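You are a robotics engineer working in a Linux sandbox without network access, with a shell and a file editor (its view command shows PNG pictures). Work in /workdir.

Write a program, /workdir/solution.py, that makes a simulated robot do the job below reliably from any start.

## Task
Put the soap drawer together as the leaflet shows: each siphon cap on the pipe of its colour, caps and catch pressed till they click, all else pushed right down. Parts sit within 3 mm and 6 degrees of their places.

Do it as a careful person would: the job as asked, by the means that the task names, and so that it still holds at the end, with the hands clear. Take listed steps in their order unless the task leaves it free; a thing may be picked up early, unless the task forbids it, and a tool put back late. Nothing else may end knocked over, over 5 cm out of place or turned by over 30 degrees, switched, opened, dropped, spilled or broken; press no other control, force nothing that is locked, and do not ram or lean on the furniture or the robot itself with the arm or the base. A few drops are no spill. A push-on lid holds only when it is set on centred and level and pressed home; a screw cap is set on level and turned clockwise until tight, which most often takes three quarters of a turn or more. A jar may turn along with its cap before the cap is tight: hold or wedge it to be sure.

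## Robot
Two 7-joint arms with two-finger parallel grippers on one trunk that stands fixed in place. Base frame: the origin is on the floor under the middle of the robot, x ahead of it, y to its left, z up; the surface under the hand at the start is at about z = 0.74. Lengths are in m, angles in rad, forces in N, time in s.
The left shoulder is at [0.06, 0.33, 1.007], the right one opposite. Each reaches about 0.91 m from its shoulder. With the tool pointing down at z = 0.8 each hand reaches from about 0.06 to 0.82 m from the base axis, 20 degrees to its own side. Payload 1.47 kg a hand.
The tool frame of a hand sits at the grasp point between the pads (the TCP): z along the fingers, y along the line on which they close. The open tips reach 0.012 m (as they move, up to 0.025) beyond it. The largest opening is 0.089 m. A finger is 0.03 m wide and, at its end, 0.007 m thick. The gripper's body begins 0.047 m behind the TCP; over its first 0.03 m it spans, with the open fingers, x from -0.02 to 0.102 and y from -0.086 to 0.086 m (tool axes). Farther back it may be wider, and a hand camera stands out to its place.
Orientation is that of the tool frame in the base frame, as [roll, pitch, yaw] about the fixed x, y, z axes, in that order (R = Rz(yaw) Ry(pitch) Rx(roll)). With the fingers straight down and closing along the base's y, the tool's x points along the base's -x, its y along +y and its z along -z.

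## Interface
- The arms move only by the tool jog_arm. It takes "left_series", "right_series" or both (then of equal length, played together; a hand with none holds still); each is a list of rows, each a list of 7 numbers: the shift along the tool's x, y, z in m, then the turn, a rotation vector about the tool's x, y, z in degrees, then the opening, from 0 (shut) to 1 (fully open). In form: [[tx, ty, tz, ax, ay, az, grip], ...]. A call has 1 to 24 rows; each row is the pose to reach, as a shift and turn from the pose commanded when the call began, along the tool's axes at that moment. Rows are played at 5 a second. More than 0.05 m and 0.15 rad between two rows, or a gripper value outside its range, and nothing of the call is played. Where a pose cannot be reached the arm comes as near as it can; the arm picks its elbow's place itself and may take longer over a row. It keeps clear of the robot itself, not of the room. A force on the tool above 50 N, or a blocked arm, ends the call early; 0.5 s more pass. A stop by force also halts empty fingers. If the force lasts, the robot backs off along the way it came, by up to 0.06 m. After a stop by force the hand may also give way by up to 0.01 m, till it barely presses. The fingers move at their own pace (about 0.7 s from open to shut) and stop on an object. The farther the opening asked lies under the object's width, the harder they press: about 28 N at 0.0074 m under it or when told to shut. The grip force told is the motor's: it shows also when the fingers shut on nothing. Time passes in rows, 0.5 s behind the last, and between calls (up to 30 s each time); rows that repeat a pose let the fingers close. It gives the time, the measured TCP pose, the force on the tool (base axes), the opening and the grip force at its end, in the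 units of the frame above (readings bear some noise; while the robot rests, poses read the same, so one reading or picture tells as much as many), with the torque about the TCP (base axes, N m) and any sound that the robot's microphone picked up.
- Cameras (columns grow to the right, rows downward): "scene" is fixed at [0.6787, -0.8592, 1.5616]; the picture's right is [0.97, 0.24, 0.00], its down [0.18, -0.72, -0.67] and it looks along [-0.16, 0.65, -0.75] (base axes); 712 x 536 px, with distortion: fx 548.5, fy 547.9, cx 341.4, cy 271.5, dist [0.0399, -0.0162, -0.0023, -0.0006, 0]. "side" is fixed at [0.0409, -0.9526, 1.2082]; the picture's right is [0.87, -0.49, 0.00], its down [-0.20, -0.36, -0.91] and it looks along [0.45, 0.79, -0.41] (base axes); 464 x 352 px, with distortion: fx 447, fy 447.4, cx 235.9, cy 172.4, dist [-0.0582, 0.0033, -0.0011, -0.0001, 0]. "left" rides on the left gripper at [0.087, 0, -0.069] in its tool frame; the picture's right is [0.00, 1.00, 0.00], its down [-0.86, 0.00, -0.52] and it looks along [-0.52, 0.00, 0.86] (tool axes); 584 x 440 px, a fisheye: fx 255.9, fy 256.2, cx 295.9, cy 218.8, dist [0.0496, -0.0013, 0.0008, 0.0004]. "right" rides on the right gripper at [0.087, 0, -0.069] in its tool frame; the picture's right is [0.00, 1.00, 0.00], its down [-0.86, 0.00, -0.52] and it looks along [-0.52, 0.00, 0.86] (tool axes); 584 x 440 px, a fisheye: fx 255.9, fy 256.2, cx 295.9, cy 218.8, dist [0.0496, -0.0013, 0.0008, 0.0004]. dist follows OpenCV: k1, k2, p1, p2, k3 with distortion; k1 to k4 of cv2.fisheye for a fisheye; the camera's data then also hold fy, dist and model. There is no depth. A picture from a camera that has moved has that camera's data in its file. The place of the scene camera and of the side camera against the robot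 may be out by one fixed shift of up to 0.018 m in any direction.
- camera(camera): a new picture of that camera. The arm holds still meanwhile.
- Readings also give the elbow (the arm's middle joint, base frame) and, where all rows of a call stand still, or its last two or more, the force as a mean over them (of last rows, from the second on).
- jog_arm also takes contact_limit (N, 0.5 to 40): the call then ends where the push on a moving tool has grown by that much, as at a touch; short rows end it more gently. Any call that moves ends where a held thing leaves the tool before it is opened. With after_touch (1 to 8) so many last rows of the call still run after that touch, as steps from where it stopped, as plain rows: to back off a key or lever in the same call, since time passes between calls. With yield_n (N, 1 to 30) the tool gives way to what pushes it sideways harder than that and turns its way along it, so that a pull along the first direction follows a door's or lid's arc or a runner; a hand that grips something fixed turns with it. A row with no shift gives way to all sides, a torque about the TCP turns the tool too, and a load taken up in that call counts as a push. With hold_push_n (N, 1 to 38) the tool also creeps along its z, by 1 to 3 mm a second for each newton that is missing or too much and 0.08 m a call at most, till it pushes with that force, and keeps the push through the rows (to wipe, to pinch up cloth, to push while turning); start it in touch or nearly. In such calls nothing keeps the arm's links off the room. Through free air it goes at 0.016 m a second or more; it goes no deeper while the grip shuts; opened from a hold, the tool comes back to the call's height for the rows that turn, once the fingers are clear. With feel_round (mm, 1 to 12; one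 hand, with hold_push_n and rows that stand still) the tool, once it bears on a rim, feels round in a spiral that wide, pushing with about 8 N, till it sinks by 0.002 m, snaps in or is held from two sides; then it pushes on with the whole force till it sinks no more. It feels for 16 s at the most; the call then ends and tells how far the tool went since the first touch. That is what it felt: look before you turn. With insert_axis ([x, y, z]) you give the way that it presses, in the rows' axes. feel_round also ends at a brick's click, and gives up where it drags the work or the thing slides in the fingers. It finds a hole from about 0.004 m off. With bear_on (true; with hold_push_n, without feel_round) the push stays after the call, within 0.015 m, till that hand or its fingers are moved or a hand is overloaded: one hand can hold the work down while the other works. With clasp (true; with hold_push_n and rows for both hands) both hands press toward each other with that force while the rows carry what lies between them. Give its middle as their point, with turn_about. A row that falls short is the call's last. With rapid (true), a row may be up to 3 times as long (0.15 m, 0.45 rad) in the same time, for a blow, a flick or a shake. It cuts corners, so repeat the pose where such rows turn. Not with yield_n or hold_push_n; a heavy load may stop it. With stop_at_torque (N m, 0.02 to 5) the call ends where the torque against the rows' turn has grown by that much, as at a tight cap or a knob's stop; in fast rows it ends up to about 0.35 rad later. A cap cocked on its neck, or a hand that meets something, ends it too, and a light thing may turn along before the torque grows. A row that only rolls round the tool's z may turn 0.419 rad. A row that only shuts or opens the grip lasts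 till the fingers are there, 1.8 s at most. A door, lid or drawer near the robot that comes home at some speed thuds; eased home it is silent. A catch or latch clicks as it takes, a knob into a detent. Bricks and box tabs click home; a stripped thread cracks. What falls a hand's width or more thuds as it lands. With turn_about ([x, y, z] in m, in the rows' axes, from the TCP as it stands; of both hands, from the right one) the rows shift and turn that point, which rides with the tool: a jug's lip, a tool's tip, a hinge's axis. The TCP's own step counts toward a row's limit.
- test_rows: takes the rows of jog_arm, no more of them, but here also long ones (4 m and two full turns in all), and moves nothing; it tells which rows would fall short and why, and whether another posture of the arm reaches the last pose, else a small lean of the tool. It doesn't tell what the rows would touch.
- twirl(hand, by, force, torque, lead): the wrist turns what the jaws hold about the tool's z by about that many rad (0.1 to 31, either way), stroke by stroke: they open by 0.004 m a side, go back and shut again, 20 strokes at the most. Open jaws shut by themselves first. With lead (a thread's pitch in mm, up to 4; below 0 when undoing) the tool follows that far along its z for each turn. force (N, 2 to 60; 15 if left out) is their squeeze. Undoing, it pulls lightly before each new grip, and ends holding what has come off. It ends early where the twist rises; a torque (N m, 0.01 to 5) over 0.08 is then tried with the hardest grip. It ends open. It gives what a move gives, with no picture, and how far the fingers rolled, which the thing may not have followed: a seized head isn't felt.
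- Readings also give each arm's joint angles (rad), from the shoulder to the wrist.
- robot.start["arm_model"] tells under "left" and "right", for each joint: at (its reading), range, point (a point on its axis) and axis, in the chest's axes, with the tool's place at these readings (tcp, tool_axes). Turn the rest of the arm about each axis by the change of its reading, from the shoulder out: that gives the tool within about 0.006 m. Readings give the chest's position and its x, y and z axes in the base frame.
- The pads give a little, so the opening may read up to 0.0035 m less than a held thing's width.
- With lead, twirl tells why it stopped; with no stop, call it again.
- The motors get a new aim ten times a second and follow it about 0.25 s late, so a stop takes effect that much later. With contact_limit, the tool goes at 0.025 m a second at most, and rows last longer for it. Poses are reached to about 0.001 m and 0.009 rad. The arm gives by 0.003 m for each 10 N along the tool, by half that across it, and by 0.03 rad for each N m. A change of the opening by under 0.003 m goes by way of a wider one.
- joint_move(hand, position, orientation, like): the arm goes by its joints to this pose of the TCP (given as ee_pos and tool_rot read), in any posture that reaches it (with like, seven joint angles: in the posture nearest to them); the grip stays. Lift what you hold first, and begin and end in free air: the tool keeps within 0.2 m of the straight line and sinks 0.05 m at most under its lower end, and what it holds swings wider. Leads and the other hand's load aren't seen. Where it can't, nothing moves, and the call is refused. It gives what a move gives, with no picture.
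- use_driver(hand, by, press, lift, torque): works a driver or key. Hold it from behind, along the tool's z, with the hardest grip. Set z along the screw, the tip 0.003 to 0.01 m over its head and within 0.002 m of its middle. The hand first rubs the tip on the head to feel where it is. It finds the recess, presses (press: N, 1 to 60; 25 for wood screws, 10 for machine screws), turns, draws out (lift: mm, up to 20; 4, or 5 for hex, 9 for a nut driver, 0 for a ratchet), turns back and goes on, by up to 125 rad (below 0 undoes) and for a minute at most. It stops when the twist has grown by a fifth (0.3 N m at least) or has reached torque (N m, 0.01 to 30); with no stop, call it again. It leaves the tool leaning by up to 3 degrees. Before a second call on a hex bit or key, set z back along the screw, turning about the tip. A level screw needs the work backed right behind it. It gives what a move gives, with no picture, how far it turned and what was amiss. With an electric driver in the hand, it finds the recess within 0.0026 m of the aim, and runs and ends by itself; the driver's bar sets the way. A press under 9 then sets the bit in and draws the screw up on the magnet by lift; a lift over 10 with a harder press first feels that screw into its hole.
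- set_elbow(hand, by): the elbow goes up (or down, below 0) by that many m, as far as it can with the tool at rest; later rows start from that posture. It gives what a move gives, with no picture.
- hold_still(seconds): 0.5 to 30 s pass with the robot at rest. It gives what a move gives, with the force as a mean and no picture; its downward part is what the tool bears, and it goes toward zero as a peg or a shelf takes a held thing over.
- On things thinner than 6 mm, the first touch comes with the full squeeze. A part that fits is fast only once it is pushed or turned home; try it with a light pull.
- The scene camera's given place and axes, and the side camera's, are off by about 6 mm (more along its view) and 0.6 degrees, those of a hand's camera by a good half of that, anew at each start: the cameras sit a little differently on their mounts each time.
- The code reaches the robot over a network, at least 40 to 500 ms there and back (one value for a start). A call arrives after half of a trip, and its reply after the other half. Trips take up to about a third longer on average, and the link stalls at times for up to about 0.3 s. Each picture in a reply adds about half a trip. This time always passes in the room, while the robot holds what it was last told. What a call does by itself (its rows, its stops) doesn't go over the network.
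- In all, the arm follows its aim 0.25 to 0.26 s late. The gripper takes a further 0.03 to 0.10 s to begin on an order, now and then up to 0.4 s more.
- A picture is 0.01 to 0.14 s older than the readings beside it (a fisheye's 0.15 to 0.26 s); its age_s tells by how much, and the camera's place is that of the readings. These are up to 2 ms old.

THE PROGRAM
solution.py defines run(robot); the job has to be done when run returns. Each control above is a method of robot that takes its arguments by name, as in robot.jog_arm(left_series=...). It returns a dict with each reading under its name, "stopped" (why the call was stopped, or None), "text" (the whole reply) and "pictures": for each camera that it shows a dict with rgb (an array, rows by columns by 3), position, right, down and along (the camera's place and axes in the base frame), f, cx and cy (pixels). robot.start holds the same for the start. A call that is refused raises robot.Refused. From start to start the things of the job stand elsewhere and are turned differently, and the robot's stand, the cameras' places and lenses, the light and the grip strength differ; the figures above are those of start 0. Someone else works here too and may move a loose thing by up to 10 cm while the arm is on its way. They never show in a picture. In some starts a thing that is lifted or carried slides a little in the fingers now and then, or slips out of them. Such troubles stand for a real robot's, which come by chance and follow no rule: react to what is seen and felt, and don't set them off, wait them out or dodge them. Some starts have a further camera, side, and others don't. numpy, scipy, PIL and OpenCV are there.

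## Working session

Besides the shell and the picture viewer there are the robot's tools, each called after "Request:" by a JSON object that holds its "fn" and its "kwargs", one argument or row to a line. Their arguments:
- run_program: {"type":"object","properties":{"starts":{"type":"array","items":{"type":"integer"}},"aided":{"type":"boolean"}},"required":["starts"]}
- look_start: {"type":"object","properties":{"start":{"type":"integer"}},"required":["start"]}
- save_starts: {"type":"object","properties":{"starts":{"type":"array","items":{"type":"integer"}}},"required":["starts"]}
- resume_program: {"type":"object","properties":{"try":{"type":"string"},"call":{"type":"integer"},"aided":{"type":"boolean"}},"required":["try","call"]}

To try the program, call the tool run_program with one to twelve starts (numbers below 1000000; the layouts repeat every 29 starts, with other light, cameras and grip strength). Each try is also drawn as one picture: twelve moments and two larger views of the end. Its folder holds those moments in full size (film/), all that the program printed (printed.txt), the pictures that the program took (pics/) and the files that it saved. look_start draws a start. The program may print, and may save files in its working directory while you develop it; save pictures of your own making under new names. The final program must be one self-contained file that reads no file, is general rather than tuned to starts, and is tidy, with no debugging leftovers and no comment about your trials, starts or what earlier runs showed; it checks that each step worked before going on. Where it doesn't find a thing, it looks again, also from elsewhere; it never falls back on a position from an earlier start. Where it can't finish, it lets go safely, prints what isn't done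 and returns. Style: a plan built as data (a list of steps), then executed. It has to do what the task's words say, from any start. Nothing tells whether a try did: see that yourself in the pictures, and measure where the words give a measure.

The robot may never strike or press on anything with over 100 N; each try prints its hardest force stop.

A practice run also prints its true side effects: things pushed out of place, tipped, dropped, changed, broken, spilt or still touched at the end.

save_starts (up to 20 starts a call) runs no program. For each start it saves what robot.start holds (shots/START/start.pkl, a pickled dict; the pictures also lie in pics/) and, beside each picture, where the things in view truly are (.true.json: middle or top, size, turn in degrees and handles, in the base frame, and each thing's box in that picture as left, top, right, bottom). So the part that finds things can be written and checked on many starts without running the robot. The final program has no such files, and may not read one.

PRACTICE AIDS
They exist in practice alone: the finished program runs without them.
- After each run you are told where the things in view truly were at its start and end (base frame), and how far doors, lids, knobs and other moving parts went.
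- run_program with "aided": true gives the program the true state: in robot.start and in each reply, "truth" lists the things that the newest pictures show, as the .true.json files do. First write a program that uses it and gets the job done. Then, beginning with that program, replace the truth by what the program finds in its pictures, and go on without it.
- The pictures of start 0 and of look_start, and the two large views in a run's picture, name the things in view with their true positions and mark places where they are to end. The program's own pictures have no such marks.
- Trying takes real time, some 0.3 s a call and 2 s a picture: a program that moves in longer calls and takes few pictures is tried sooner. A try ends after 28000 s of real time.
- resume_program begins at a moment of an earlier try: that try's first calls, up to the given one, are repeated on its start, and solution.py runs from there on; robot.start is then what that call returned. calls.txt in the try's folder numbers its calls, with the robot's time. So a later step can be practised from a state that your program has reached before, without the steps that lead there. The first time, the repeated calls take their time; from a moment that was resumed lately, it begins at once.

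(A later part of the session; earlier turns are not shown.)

```bash
cd /workdir; ls; wc -l src/*.py *.py; cat src/00_head.py src/10_geom.py src/20_forms.py
```

```text
base.py
cal004L.pkl
cal004R.pkl
dev.py
exp.py
grid.py
kin.py
m1.py
m2.py
m3.py
pics
runs
shots
solution.py
src
start0
t1.py
t2.py
v
viz.py
    8 src/00_head.py
  206 src/10_geom.py
    2 src/20_forms.py
  201 src/30_fit.py
   39 base.py
   48 dev.py
   71 exp.py
   11 grid.py
   25 kin.py
   20 m1.py
   15 m2.py
   30 m3.py
  135 solution.py
   21 t1.py
   19 t2.py
   27 viz.py
  878 total
"""Puts the soap drawer together as its leaflet shows, with two arms and their hand cameras."""

import itertools
from dataclasses import dataclass

import cv2
import numpy as np
from scipy.spatial.transform import Rotation

# ---------------------------------------------------------------- geometry

X, Y, Z = np.eye(3)


def unit(v):
    v = np.asarray(v, float)
    return v / (np.linalg.norm(v, axis=-1, keepdims=True) + 1e-12)


def turn(rotvec):
    return cv2.Rodrigues(np.asarray(rotvec, float))[0]


def turn_of(matrix):
    return Rotation.from_matrix(matrix).as_rotvec()


def pose(position=(0, 0, 0), rotation=None):
    frame = np.eye(4)
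    frame[:3, 3] = position
    if rotation is not None:
        frame[:3, :3] = rotation
    return frame


def inverse(frame):
    back = frame[:3, :3].T
    return pose(-back @ frame[:3, 3], back)


def carry(frame, points):
    return np.asarray(points) @ frame[:3, :3].T + frame[:3, 3]


def shifted(frame, shift):
    return pose(frame[:3, 3] + shift, frame[:3, :3])


def twist(six):
    return pose(six[:3], turn(six[3:]))


def twist_of(frame):
    return np.r_[frame[:3, 3], turn_of(frame[:3, :3])]


def gap(a, b):
    """Distance and angle between two frames."""
    cosine = (np.trace(a[:3, :3].T @ b[:3, :3]) - 1) / 2
    return np.linalg.norm(a[:3, 3] - b[:3, 3]), np.arccos(np.clip(cosine, -1, 1))


def between(a, b, share):
    swing = turn_of(a[:3, :3].T @ b[:3, :3])
    return pose(a[:3, 3] + share * (b[:3, 3] - a[:3, 3]), a[:3, :3] @ turn(share * swing))


class Boxes:
    """A set of oriented boxes, for clearance and lines of sight."""

    def __init__(self, middle, axes, half):
        self.middle, self.axes, self.half = middle, axes, half

    @staticmethod
    def spanning(spans):
        spans = np.asarray(spans, float).reshape(-1, 3, 2)
        return Boxes(spans.mean(2), np.tile(np.eye(3), (len(spans), 1, 1)),
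                     np.abs(spans[:, :, 1] - spans[:, :, 0]) / 2)

    @staticmethod
    def joined(sets):
        sets = list(sets) or [Boxes.spanning([])]
        return Boxes(*(np.concatenate([getattr(s, key) for s in sets])
                       for key in ("middle", "axes", "half")))

    def at(self, frame):
        return Boxes(carry(frame, self.middle), frame[:3, :3] @ self.axes, self.half)

    def grown(self, by):
        return Boxes(self.middle, self.axes, self.half + by)

    def lowest(self):
        return (self.middle[:, 2] - (np.abs(self.axes[:, 2]) * self.half).sum(1)).min()

    def clearance(self, other, far=0.03):
        """Least gap to the other set by separating axes, at most `far`; below 0 they overlap."""
        apart = other.middle[None] - self.middle[:, None]
        mine = np.einsum("aij,aj->ai", np.abs(self.axes), self.half)
        theirs = np.einsum("aij,aj->ai", np.abs(other.axes), other.half)
        a, b = np.nonzero((np.abs(apart) < mine[:, None] + theirs[None] + far).all(2))
        if not len(a):
            return far
        u, v = self.axes[a].transpose(0, 2, 1), other.axes[b].transpose(0, 2, 1)
        crossed = np.cross(u[:, :, None], v[:, None]).reshape(-1, 9, 3)
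        lines = unit(np.concatenate([u, v, crossed + 1e-7 * u[:, :1]], 1))
        reach = np.abs(lines @ apart[a, b][:, :, None])
        reach -= np.abs(lines @ self.axes[a]) @ self.half[a][:, :, None]
        reach -= np.abs(lines @ other.axes[b]) @ other.half[b][:, :, None]
        return min(far, reach.max(1).min())

    def hide(self, eye, points):
        """Which points lie behind a box as seen from the eye."""
        start = np.einsum("bi,bij->bj", eye - self.middle, self.axes)[:, None]
        way = (points - eye) @ self.axes
        way[np.abs(way) < 1e-9] = 1e-9
        middle, spread = -start / way, self.half[:, None] / np.abs(way)
        enter, leave = (middle - spread).max(2), (middle + spread).min(2)
        return ((enter < leave) & (enter > 0) & (enter < 1)).any(0)


class Prism:
    """A convex outline drawn out along one axis (given in mm)."""

    def __init__(self, outline, axis, low, high, colour=None, drawn=True):
        flat = np.asarray(outline, float) / 1000
        if cv2.contourArea((flat * 1000).astype(np.float32), True) < 0:
            flat = flat[::-1]
        along = np.eye(3)[axis]
        ring = flat @ np.roll(np.eye(3), -axis - 1, 0)[:2]
        low, high = sorted((low / 1000, high / 1000))
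        sides = unit(np.cross(np.roll(ring, -1, 0) - ring, along))
        self.colour, self.drawn = colour, drawn
        self.corners = np.concatenate([ring + low * along, ring + high * along])
        self.normals = np.concatenate([sides, [-along, along]])
        self.offsets = np.r_[(sides * ring).sum(1), -low, high]
        self.edges = []
        for k, (here, ahead) in enumerate(zip(ring, np.roll(ring, -1, 0))):
            self.edges += [(here + low * along, ahead + low * along, sides[k], -along),
                           (here + high * along, ahead + high * along, sides[k], along),
                           (here + low * along, here + high * along, sides[k], sides[k - 1])]

    def holds(self, points):
        return (points @ self.normals.T < self.offsets).all(1)

    def hides(self, eye, points):
        room = self.offsets - self.normals @ eye
        closing = (points - eye) @ self.normals.T
        closing[np.abs(closing) < 1e-12] = 1e-12
        crossing = room / closing
        enter = np.where(closing < 0, crossing, 0).max(1)
        return enter < np.where(closing > 0, crossing, 1).min(1).clip(max=1)


def block(x, y, z, **more):
    return Prism([(x[0], y[0]), (x[1], y[0]), (x[1], y[1]), (x[0], y[1])], 2, *z, **more)


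def rounded(x, y, radius, steps=3):
    """The outline of a rectangle with round corners."""
    centres = [(x[1] - radius, y[1] - radius), (x[0] + radius, y[1] - radius),
               (x[0] + radius, y[0] + radius), (x[1] - radius, y[0] + radius)]
    return [(cx + radius * np.cos(a), cy + radius * np.sin(a))
            for k, (cx, cy) in enumerate(centres)
            for a in (k + np.arange(steps + 1) / steps) * np.pi / 2]


def drum(centre, radius, z, **more):
    angles = np.arange(24) * np.pi / 12
    return Prism(np.add(centre, radius * np.c_[np.cos(angles), np.sin(angles)]), 2, *z, **more)


def plate(length, height, chamfer):
    """The outline of an upright plate whose lower corners are cut off."""
    return [(-length / 2, height), (-length / 2, chamfer), (chamfer - length / 2, 0),
            (length / 2 - chamfer, 0), (length / 2, chamfer), (length / 2, height)]


class Shape:
    """A thing's form: its prisms, points along its outer edges, and boxes round the prisms."""

    def __init__(self, colour, prisms, spacing=3.0):
        self.colour, self.prisms = colour, prisms
        self.corners = np.concatenate([p.corners for p in prisms])
        self.boxes = Boxes.spanning([np.c_[p.corners.min(0), p.corners.max(0)] for p in prisms])
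        self.middle = (self.corners.min(0) + self.corners.max(0)) / 2
        rows, colours = [], []
        for prism in (p for p in prisms if p.drawn):
            for start, end, one, other in prism.edges:
                count = max(1, round(np.linalg.norm(end - start) * 1000 / spacing))
                for share in (np.arange(count) + 0.5) / count:
                    rows.append((start + share * (end - start), unit(end - start), one, other))
                    colours.append(prism.colour or colour)
        points, tangents, ones, others = np.array(rows).transpose(1, 0, 2)
        free = np.ones(len(points), bool)
        outward, sideways = unit(ones + others), unit(ones - others)
        for step in (outward, sideways, -sideways):
            for prism in prisms:
                free &= ~prism.holds(points + 2e-4 * step + 2e-5 * outward)
        self.points, self.tangents = points[free], tangents[free]
        self.ones, self.others, self.outward = ones[free], others[free], outward[free]
        self.colours = np.array(colours)[free]
        self.sharp = (self.ones * self.others).sum(1) < 0.5

    def edges_from(self, eye):
        """The edge points in sight from the eye, and which of them lie on an outline."""
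        sight = eye - self.points
        one, other = (self.ones * sight).sum(1) > 0, (self.others * sight).sum(1) > 0
        outline = one != other
        seen = np.nonzero(outline | (one & other & self.sharp))[0]
        probes = self.points[seen] + 4e-4 * self.outward[seen]
        hidden = np.zeros(len(seen), bool)
        for prism in self.prisms:
            hidden |= prism.hides(eye, probes)
        return seen[~hidden], outline[seen[~hidden]]
HUES = {"red": (357, 12, 0.6), "orange": (22, 11, 0.58), "yellow": (50, 13, 0.58), "green": (122, 25, 0.4),
        "teal": (170, 14, 0.5), "blue": (214, 16, 0.62), "purple": (285, 28, 0.42)}
```

```bash
cd /workdir; cat src/30_fit.py; cat dev.py viz.py grid.py kin.py
```

```text
# ---------------------------------------------------------------- fitting forms to pictures

def ramp(value, low, high):
    return np.clip((value - low) / (high - low), 0, 1)


def likeness(colour, rgb):
    """How much each pixel (float, 0 to 1) looks like the named colour, from 0 to 1."""
    hsv = cv2.cvtColor(rgb.reshape(-1, 1, 3), cv2.COLOR_RGB2HSV).reshape(rgb.shape)
    hue, saturation, value = hsv[..., 0], hsv[..., 1], hsv[..., 2]

    def near(middle, width):
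        return ramp(width - np.abs((hue - middle + 180) % 360 - 180), -4, 4)

    if colour in HUES:
        middle, width, least = HUES[colour]
        return near(middle, width) * ramp(saturation, least - 0.08, least + 0.08) * ramp(value, 0.05, 0.12)
    bluish = ramp((rgb[..., 2] - rgb[..., 0]) / (value + 0.03), -0.02, 0.08)
    if colour == "table":
        return bluish * near(200, 35) * (1 - ramp(saturation, 0.62, 0.72))
    if colour == "black":
        return (1 - bluish) * (1 - ramp(value, 0.3, 0.42)) * (1 - ramp(saturation * value, 0.1, 0.16))
    return (1 - bluish) * ramp(value, 0.16, 0.3) * (1 - ramp(saturation, 0.42, 0.56))


class Lens:
    """How a hand camera really sits, as a twist from its given place, and how well that is known."""

    def __init__(self):
        self.twist = np.zeros(6)
        self.weight = np.diag(1 / np.repeat([0.003, 0.005], 3) ** 2)


class View:
    """One fisheye picture with the place of its camera and whatever of the robot blocks it."""

    def __init__(self, picture, lens, blockers):
        self.rgb = cv2.GaussianBlur(picture["rgb"].astype(np.float32) / 255, (0, 0), 0.6)
        axes = np.c_[picture["right"], picture["down"], picture["along"]]
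        self.given = pose(picture["position"], Rotation.from_matrix(axes).as_matrix())
        self.focal = np.array([picture["f"], picture["fy"]])
        self.centre = np.array([picture["cx"], picture["cy"]])
        self.bend = np.r_[np.asarray(picture["dist"])[3::-1], 1]
        self.lens, self.blockers = lens, blockers
        lit = cv2.morphologyEx((picture["rgb"].max(2) > 6).astype(np.uint8), cv2.MORPH_CLOSE,
                               np.ones((15, 15), np.uint8))
        self.valid = cv2.erode(lit, np.ones((9, 9), np.uint8), borderValue=0) > 0

    @property
    def frame(self):
        return self.given @ twist(self.lens.twist)

    def image_of(self, local):
        side = np.hypot(local[..., 0], local[..., 1]) + 1e-12
        angle = np.arctan2(side, local[..., 2])
        scale = angle * np.polyval(self.bend, angle ** 2) / side
        return local[..., :2] * scale[..., None] * self.focal + self.centre

    def pixels(self, points):
        return self.image_of(carry(inverse(self.frame), points))

    def shows(self, pixels):
        rows, columns = self.valid.shape
        at = np.rint(pixels).astype(int)
        return self.valid[at[..., 1].clip(0, rows - 1), at[..., 0].clip(0, columns - 1)]

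    def sample(self, pixels, image=None):
        pixels = pixels.astype(np.float32)
        return cv2.remap(self.rgb if image is None else image, pixels[..., 0], pixels[..., 1],
                         cv2.INTER_LINEAR, borderMode=cv2.BORDER_REPLICATE)


@dataclass
class Edges:
    """Edge points of a form and where a picture shows them."""
    view: View
    points: np.ndarray
    normals: np.ndarray
    found: np.ndarray
    trust: np.ndarray
    outline: np.ndarray
    index: np.ndarray


def find_edges(view, shape, frame, blockers, reach):
    """Looks up to `reach` pixels across each edge in sight for the step in colour that belongs to it."""
    eye = view.frame[:3, 3]
    index, outline = shape.edges_from(carry(inverse(frame), eye))
    points = carry(frame, shape.points[index])
    here = view.pixels(points)
    keep = view.shows(here) & ~Boxes.joined([view.blockers, blockers]).hide(eye, points)
    index, outline, points, here = index[keep], outline[keep], points[keep], here[keep]
    if len(index) < 3:
        return None
    along = view.pixels(points + 1e-4 * shape.tangents[index] @ frame[:3, :3].T) - here
    length = np.linalg.norm(along, axis=1) * 1e4 * np.linalg.norm(points - eye, axis=1) / view.focal[0]
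    along = unit(along)
    normals = along[:, ::-1] * [1, -1]
    outward = view.pixels(points + 1e-4 * shape.outward[index] @ frame[:3, :3].T) - here
    normals *= np.where((normals * outward).sum(1) < 0, -1, 1)[:, None]
    steps = np.arange(-np.ceil(2 * reach) - 5, np.ceil(2 * reach) + 6) / 2
    line = here[:, None] + steps[:, None] * normals[:, None]
    strips = [view.sample(line + side * along[:, None]) for side in (-1.0, 0.0, 1.0)]
    profile = sum(strips) / 3
    change = np.linalg.norm(profile[:, 2:] - profile[:, :-2], axis=2)[:, 2:-2]
    own = np.zeros(profile.shape[:2])
    for colour in set(shape.colours[index]):
        rows = shape.colours[index] == colour
        own[rows] = likeness(colour, profile[rows])
    inner, outer = own[:, :-6], own[:, 6:]
    level = profile.max(2)
    strength = np.minimum(change / (0.25 + (level[:, :-6] + level[:, 6:]) / 2), 0.5)
    crosswise = np.linalg.norm(strips[0] - strips[2], axis=2)[:, 3:-3] / 2
    fitting = np.where(outline[:, None], inner * (1 - 0.75 * outer), 0.25 * inner * outer)
    merit = np.sqrt(strength) * fitting * ramp(change - crosswise, 0, 0.02) * ramp(strength, 0.012, 0.04)
    peak = (change[:, 1:-1] >= change[:, :-2]) & (change[:, 1:-1] > change[:, 2:])
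    offsets = steps[4:-4]
    best = (merit[:, 1:-1] * peak * np.exp(-(offsets / reach) ** 2)).argmax(1)
    rows = np.arange(len(best))
    before, top, after = (change[rows, best + k] for k in range(3))
    offset = offsets[best] + np.clip(0.25 * (before - after) / (before - 2 * top + after - 1e-9), -0.3, 0.3)
    trust = np.minimum(merit[rows, best + 1] * peak[rows, best] / 0.4, 1) * ramp(length, 0.15, 0.5)
    return Edges(view, shape.points[index], normals, here + offset[:, None] * normals, trust, outline, index)


def misfit(edges, frame):
    """The edges' errors in pixels, and their slopes by a twist of the thing and of the camera."""
    view = edges.view
    to_camera = inverse(view.frame) @ frame
    local = carry(to_camera, edges.points)
    here = view.image_of(local)
    slope = np.stack([((view.image_of(local + 1e-5 * axis) - here) * edges.normals).sum(1)
                      for axis in np.eye(3)], 1) / 1e-5
    own = slope @ to_camera[:3, :3]
    return (((here - edges.found) * edges.normals).sum(1),
            np.c_[own, np.cross(edges.points, own)], -np.c_[slope, np.cross(local, slope)])


@dataclass
class Fit:
    """A form being fitted. `weight` ties its frame to `prior`, as a twist in its own axes."""
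    shape: Shape
    frame: np.ndarray
    weight: np.ndarray
    blockers: Boxes
    prior: np.ndarray = None
    score: float = 0.0
    support: float = 0.0
    known: np.ndarray = None


def leeway(frame, axes, shift, swing):
    """The weight for a frame that may shift along and swing about the given axes by so much."""
    own = frame[:3, :3].T @ axes
    weight = np.zeros((6, 6))
    weight[:3, :3] = own @ np.diag(1 / np.square(shift)) @ own.T
    weight[3:, 3:] = own @ np.diag(1 / np.square(swing)) @ own.T
    return weight


def adjust(fits, views, reaches=(8, 5, 3, 2, 1.5), calibrate=False):
    """Moves the forms, and if asked the cameras, till the forms' edges lie on those in the pictures."""
    lenses = list(dict.fromkeys(view.lens for view in views)) if calibrate else []
    former = [lens.twist.copy() for lens in lenses]
    spans = [np.arange(6 * k, 6 * k + 6) for k in range(len(fits) + len(lenses))]
    for fit in fits:
        fit.prior = fit.frame.copy() if fit.prior is None else fit.prior
    for reach in reaches:
        sets = [(k, edges) for k, fit in enumerate(fits) for view in views
                if (edges := find_edges(view, fit.shape, fit.frame, fit.blockers, reach))]
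        for width in (reach / 2, reach / 3, reach / 4):
            weight, pull = np.zeros((6 * len(spans),) * 2), np.zeros(6 * len(spans))
            priors = [(fit.weight, twist_of(inverse(fit.prior) @ fit.frame)) for fit in fits]
            priors += [(lens.weight, lens.twist - old) for lens, old in zip(lenses, former)]
            for span, (tie, off) in zip(spans, priors):
                weight[np.ix_(span, span)] += tie
                pull[span] += tie @ off
            for k, edges in sets:
                error, slopes, camera = misfit(edges, fits[k].frame)
                span = spans[k]
                if calibrate:
                    slopes = np.c_[slopes, camera]
                    span = np.r_[span, spans[len(fits) + lenses.index(edges.view.lens)]]
                share = edges.trust / (1 + (error / width) ** 2) ** 2
                weight[np.ix_(span, span)] += slopes.T @ (slopes * share[:, None])
                pull[span] += slopes.T @ (error * share)
            step = -np.linalg.solve(weight, pull)
            for fit, span in zip(fits, spans):
                fit.frame = fit.frame @ twist(step[span])
            for lens, span in zip(lenses, spans[len(fits):]):
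                lens.twist = lens.twist + step[span]
    spread = np.linalg.inv(weight)
    for lens, span in zip(lenses, spans[len(fits):]):
        lens.weight = np.linalg.inv(spread[np.ix_(span, span)])
    for k, fit in enumerate(fits):
        hits = [(edges.trust * np.exp(-(misfit(edges, fit.frame)[0] / 0.9) ** 2))[edges.outline]
                for j, edges in sets if j == k]
        hits = np.concatenate(hits + [np.zeros(1)])
        fit.score, fit.support, fit.known = hits.mean(), hits.sum(), spread[np.ix_(spans[k], spans[k])]
    return sets
import glob, pickle, json, time
for _f in sorted(glob.glob('/workdir/src/[0-9]*.py')): exec(compile(open(_f).read(),_f,'exec'))
from viz import sheet, project, plane, facing
from grid import gridded
np.set_printoptions(precision=3,suppress=True,linewidth=170)
CAMT=pose([0.087,0,-0.069],np.c_[[0,1,0],[-0.8559,0,-0.5171],[-0.5171,0,0.8559]])
def corrected(p,v):
    q=dict(p); F=v.frame; q.update(position=F[:3,3],right=F[:3,0],down=F[:3,1],along=F[:3,2]); return q
def overlay(v,items,scale=3,pad=15,size=None,dots=True):
    pts=np.concatenate([v.pixels(carry(f,s.corners)) for s,f in items[:1]])
    lo=np.maximum(pts.min(0)-pad,0).astype(int); hi=np.minimum(pts.max(0)+pad,v.valid.shape[::-1]).astype(int)
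    if (hi-lo).min()<4: return np.zeros((10,10,3),np.uint8)
    if size: scale=min(size[0]/(hi-lo)[0],size[1]/(hi-lo)[1])
    M=np.array([[scale,0,-lo[0]*scale],[0,scale,-lo[1]*scale]],float)
    im=cv2.warpAffine((v.rgb*255).astype(np.uint8),M,tuple(((hi-lo)*scale).astype(int).tolist()),flags=cv2.INTER_CUBIC)
    for s,f in items:
        eye=v.frame[:3,3]; idx,o=s.edges_from(carry(inverse(f),eye)); P=carry(f,s.points[idx]); h=v.blockers.hide(eye,P)
        for u,oo,hh in zip((v.pixels(P)-lo)*scale,o,h):
            if not hh: cv2.circle(im,(int(u[0]*16),int(u[1]*16)),14,(0,255,0) if oo else (255,0,255),-1,cv2.LINE_AA,4)
    return im
def paramfit(make,p0,free,fits,views,which=0,its=4,reach=2):
    """offline: fit dimensions; make(dict)->Shape. Uses faces' displacement."""
    p=dict(p0)
    for it in range(its):
        sh=make(p); 
        for f in [fits[which]]: f.shape=sh
        sets=[e for k,e in adjust(fits,views,(reach,)) if k==which]; F=fits[which].frame
        # displacement of edge points per parameter
        def owner(s):
            A=np.array([e[0] for q in s.prisms if q.drawn for e in q.edges]); B=np.array([e[1] for q in s.prisms if q.drawn for e in q.edges]); return A,B
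        A,B=owner(sh); d=B-A; t=(((sh.points[:,None]-A)*d).sum(2)/(d*d).sum(1)).clip(0,1)
        j=np.linalg.norm(A+t[...,None]*d-sh.points[:,None],axis=2).argmin(1); t=t[np.arange(len(j)),j][:,None]
        D=[]
        for k in free:
            q=dict(p); q[k]+=0.01; A2,B2=owner(make(q)); D.append(((A2[j]*(1-t)+B2[j]*t)-sh.points)/0.01)
        H=np.eye(len(free)+6)*0.3; H[:6,:6]=fits[which].weight; g=np.zeros(len(H))
        for e in sets:
            r,J,_=misfit(e,F); J=np.c_[J,np.stack([(J[:,:3]*x[e.index]).sum(1) for x in D],1)]; w=e.trust/(1+(r/0.7)**2)**2
            H+=J.T@(J*w[:,None]); g+=J.T@(r*w)
        s=-np.linalg.solve(H,g); fits[which].frame=F@twist(s[:6])
        for k,x in zip(free,s[6:]): p[k]+=x
    sd=np.sqrt(np.diag(np.linalg.inv(H)))[6:]
    print(' '.join(f'{k}={p[k]:.2f}({x:.2f})' for k,x in zip(free,sd))); fits[which].shape=make(p)
    return p
def flat(F,sz=1e-5,st=1e-5): return leeway(F,np.eye(3),[.1,.1,sz],[st,st,1])
def openhand(p):
    G=pose(p['position'],np.c_[p['right'],p['down'],p['along']])@inverse(CAMT)
    return Boxes.spanning(np.array([[[-20,20],[s*41,s*64],[-35,16]] for s in (1,-1)]+[[[-30,40],[-90,90],[-150,-30]]])/1000).at(G)
import numpy as np, cv2, pickle
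def project(p,X):
    X=np.asarray(X,float); d=X-p['position']
    x=d@p['right']; y=d@p['down']; z=d@p['along']; k=p['dist']
    if p['model']=='fisheye':
        r=np.hypot(x,y)+1e-12; t=np.arctan2(r,z); t2=t*t
        s=t*(1+t2*(k[0]+t2*(k[1]+t2*(k[2]+t2*k[3]))))/r; u=x*s; v=y*s
    else:
        a=x/z;b=y/z;r2=a*a+b*b; f=1+r2*(k[0]+r2*(k[1]+r2*k[4]))
        u=a*f+2*k[2]*a*b+k[3]*(r2+2*a*a); v=b*f+k[2]*(r2+2*b*b)+2*k[3]*a*b
    return np.stack([p['cx']+p['f']*u,p['cy']+p['fy']*v],-1)
def plane(p,o,ex,ey,w,h,res):
    a=(np.arange(int(w/res))+.5)*res-w/2; b=(np.arange(int(h/res))+.5)*res-h/2
    X=np.asarray(o)+a[None,:,None]*np.asarray(ex)+b[:,None,None]*np.asarray(ey)
    uv=project(p,X).astype(np.float32)
    return cv2.remap(p['rgb'],uv[...,0],uv[...,1],cv2.INTER_CUBIC)
def facing(p,c,w,h,res):
    d=np.asarray(c)-p['position']; d/=np.linalg.norm(d)
    ex=np.cross(d,[0,0,1.]) if abs(d[2])<0.97 else -p['right']; ex=ex-d*(ex@d); ex/=np.linalg.norm(ex); ey=np.cross(d,ex)
    return plane(p,c,ex,ey,w,h,res)
def sheet(ims,n,fn,lab=None):
    h=max(i.shape[0] for i in ims); w=max(i.shape[1] for i in ims); out=[]
    for k,i in enumerate(ims):
        o=np.zeros((h,w,3),np.uint8); o[:i.shape[0],:i.shape[1]]=i
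        cv2.putText(o,str(lab[k] if lab else k),(4,16),0,0.55,(0,255,0),1); out.append(o)
    while len(out)%n: out.append(out[0]*0)
    cv2.imwrite(fn,np.vstack([np.hstack(out[k:k+n]) for k in range(0,len(out),n)])[:,:,::-1])
from viz import *
def gridded(p,T,o,ex,ey,w,h,res,step=0.01,gamma=1.0):
    """T: body pose; o,ex,ey in body frame (m); image y runs along -ey"""
    R=T[:3,:3]; o=np.array(o,float); ex=np.array(ex,float); ey=np.array(ey,float)
    im=plane(p,R@o+T[:3,3],R@ex,-R@ey,w,h,res); im=np.ascontiguousarray((255*(im/255.)**gamma).astype(np.uint8))
    H,W=im.shape[:2]; ox=o@ex; oy=o@ey; ov=im.copy()
    for k in range(int(np.ceil((ox-w/2)/step)),int((ox+w/2)/step)+1):
        x=int(round((k*step-ox+w/2)/res-.5)); cv2.line(ov,(x,0),(x,H),(255,0,0) if k==0 else (0,200,255),1); cv2.putText(im,f'{k*step*1000:.0f}',(x-8,H-4),0,0.38,(255,0,255),1); cv2.putText(ov,f'{k*step*1000:.0f}',(x-8,H-4),0,0.38,(255,0,255),1)
    for k in range(int(np.ceil((oy-h/2)/step)),int(np.floor((oy+h/2)/step))+1):
        y=int(round((oy+h/2-k*step)/res-.5)); cv2.line(ov,(0,y),(W,y),(255,0,0) if k==0 else (0,200,255),1); cv2.putText(im,f'{k*step*1000:.0f}',(0,y+4),0,0.38,(255,0,255),1); cv2.putText(ov,f'{k*step*1000:.0f}',(0,y+4),0,0.38,(255,0,255),1)
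    return cv2.addWeighted(im,0.6,ov,0.4,0)
import numpy as np
from scipy.spatial.transform import Rotation as Rot
def skew(v): return np.array([[0,-v[2],v[1]],[v[2],0,-v[0]],[-v[1],v[0],0.]])
class Arm:
    def __init__(s,st,h):
        m=st['arm_model'][h]; A=np.array(st['chest axes']).T; c=np.array(st['chest position'])
        s.at=np.array(m['at']); s.rng=np.array(m['range']); s.pt=np.array(m['point'])@A.T+c
        s.ax=np.array(m['axis'])@A.T; s.ax/=np.linalg.norm(s.ax,axis=1)[:,None]
        s.tcp=A@np.array(m['tcp'])+c; s.R=Rot.from_matrix(A@np.array(m['tool_axes']).T).as_matrix()
        s.K=[skew(a) for a in s.ax]; s.K2=[k@k for k in s.K]
    def fk(s,q):
        R=np.eye(3); t=np.zeros(3); P=[];W=[]
        for i in range(7):
            P.append(R@s.pt[i]+t); W.append(R@s.ax[i]); a=q[i]-s.at[i]
            Q=np.eye(3)+np.sin(a)*s.K[i]+(1-np.cos(a))*s.K2[i]
            t=t+R@(s.pt[i]-Q@s.pt[i]); R=R@Q
        return R@s.tcp+t,R@s.R,np.array(P),np.array(W)
    def ik(s,p,R,q,it=100):
        q=np.array(q,float)
        for _ in range(it):
            pp,RR,P,W=s.fk(q); e=np.r_[p-pp,0.3*Rot.from_matrix(R@RR.T).as_rotvec()]
            if np.linalg.norm(e)<1e-4: break
            J=np.vstack([np.cross(W,pp-P).T,0.3*W.T]); d=J.T@np.linalg.solve(J@J.T+1e-4*np.eye(6),e)
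            q=np.clip(q+d*min(1,0.3/np.abs(d).max()),s.rng[:,0],s.rng[:,1])
        return q,np.linalg.norm(e)
```

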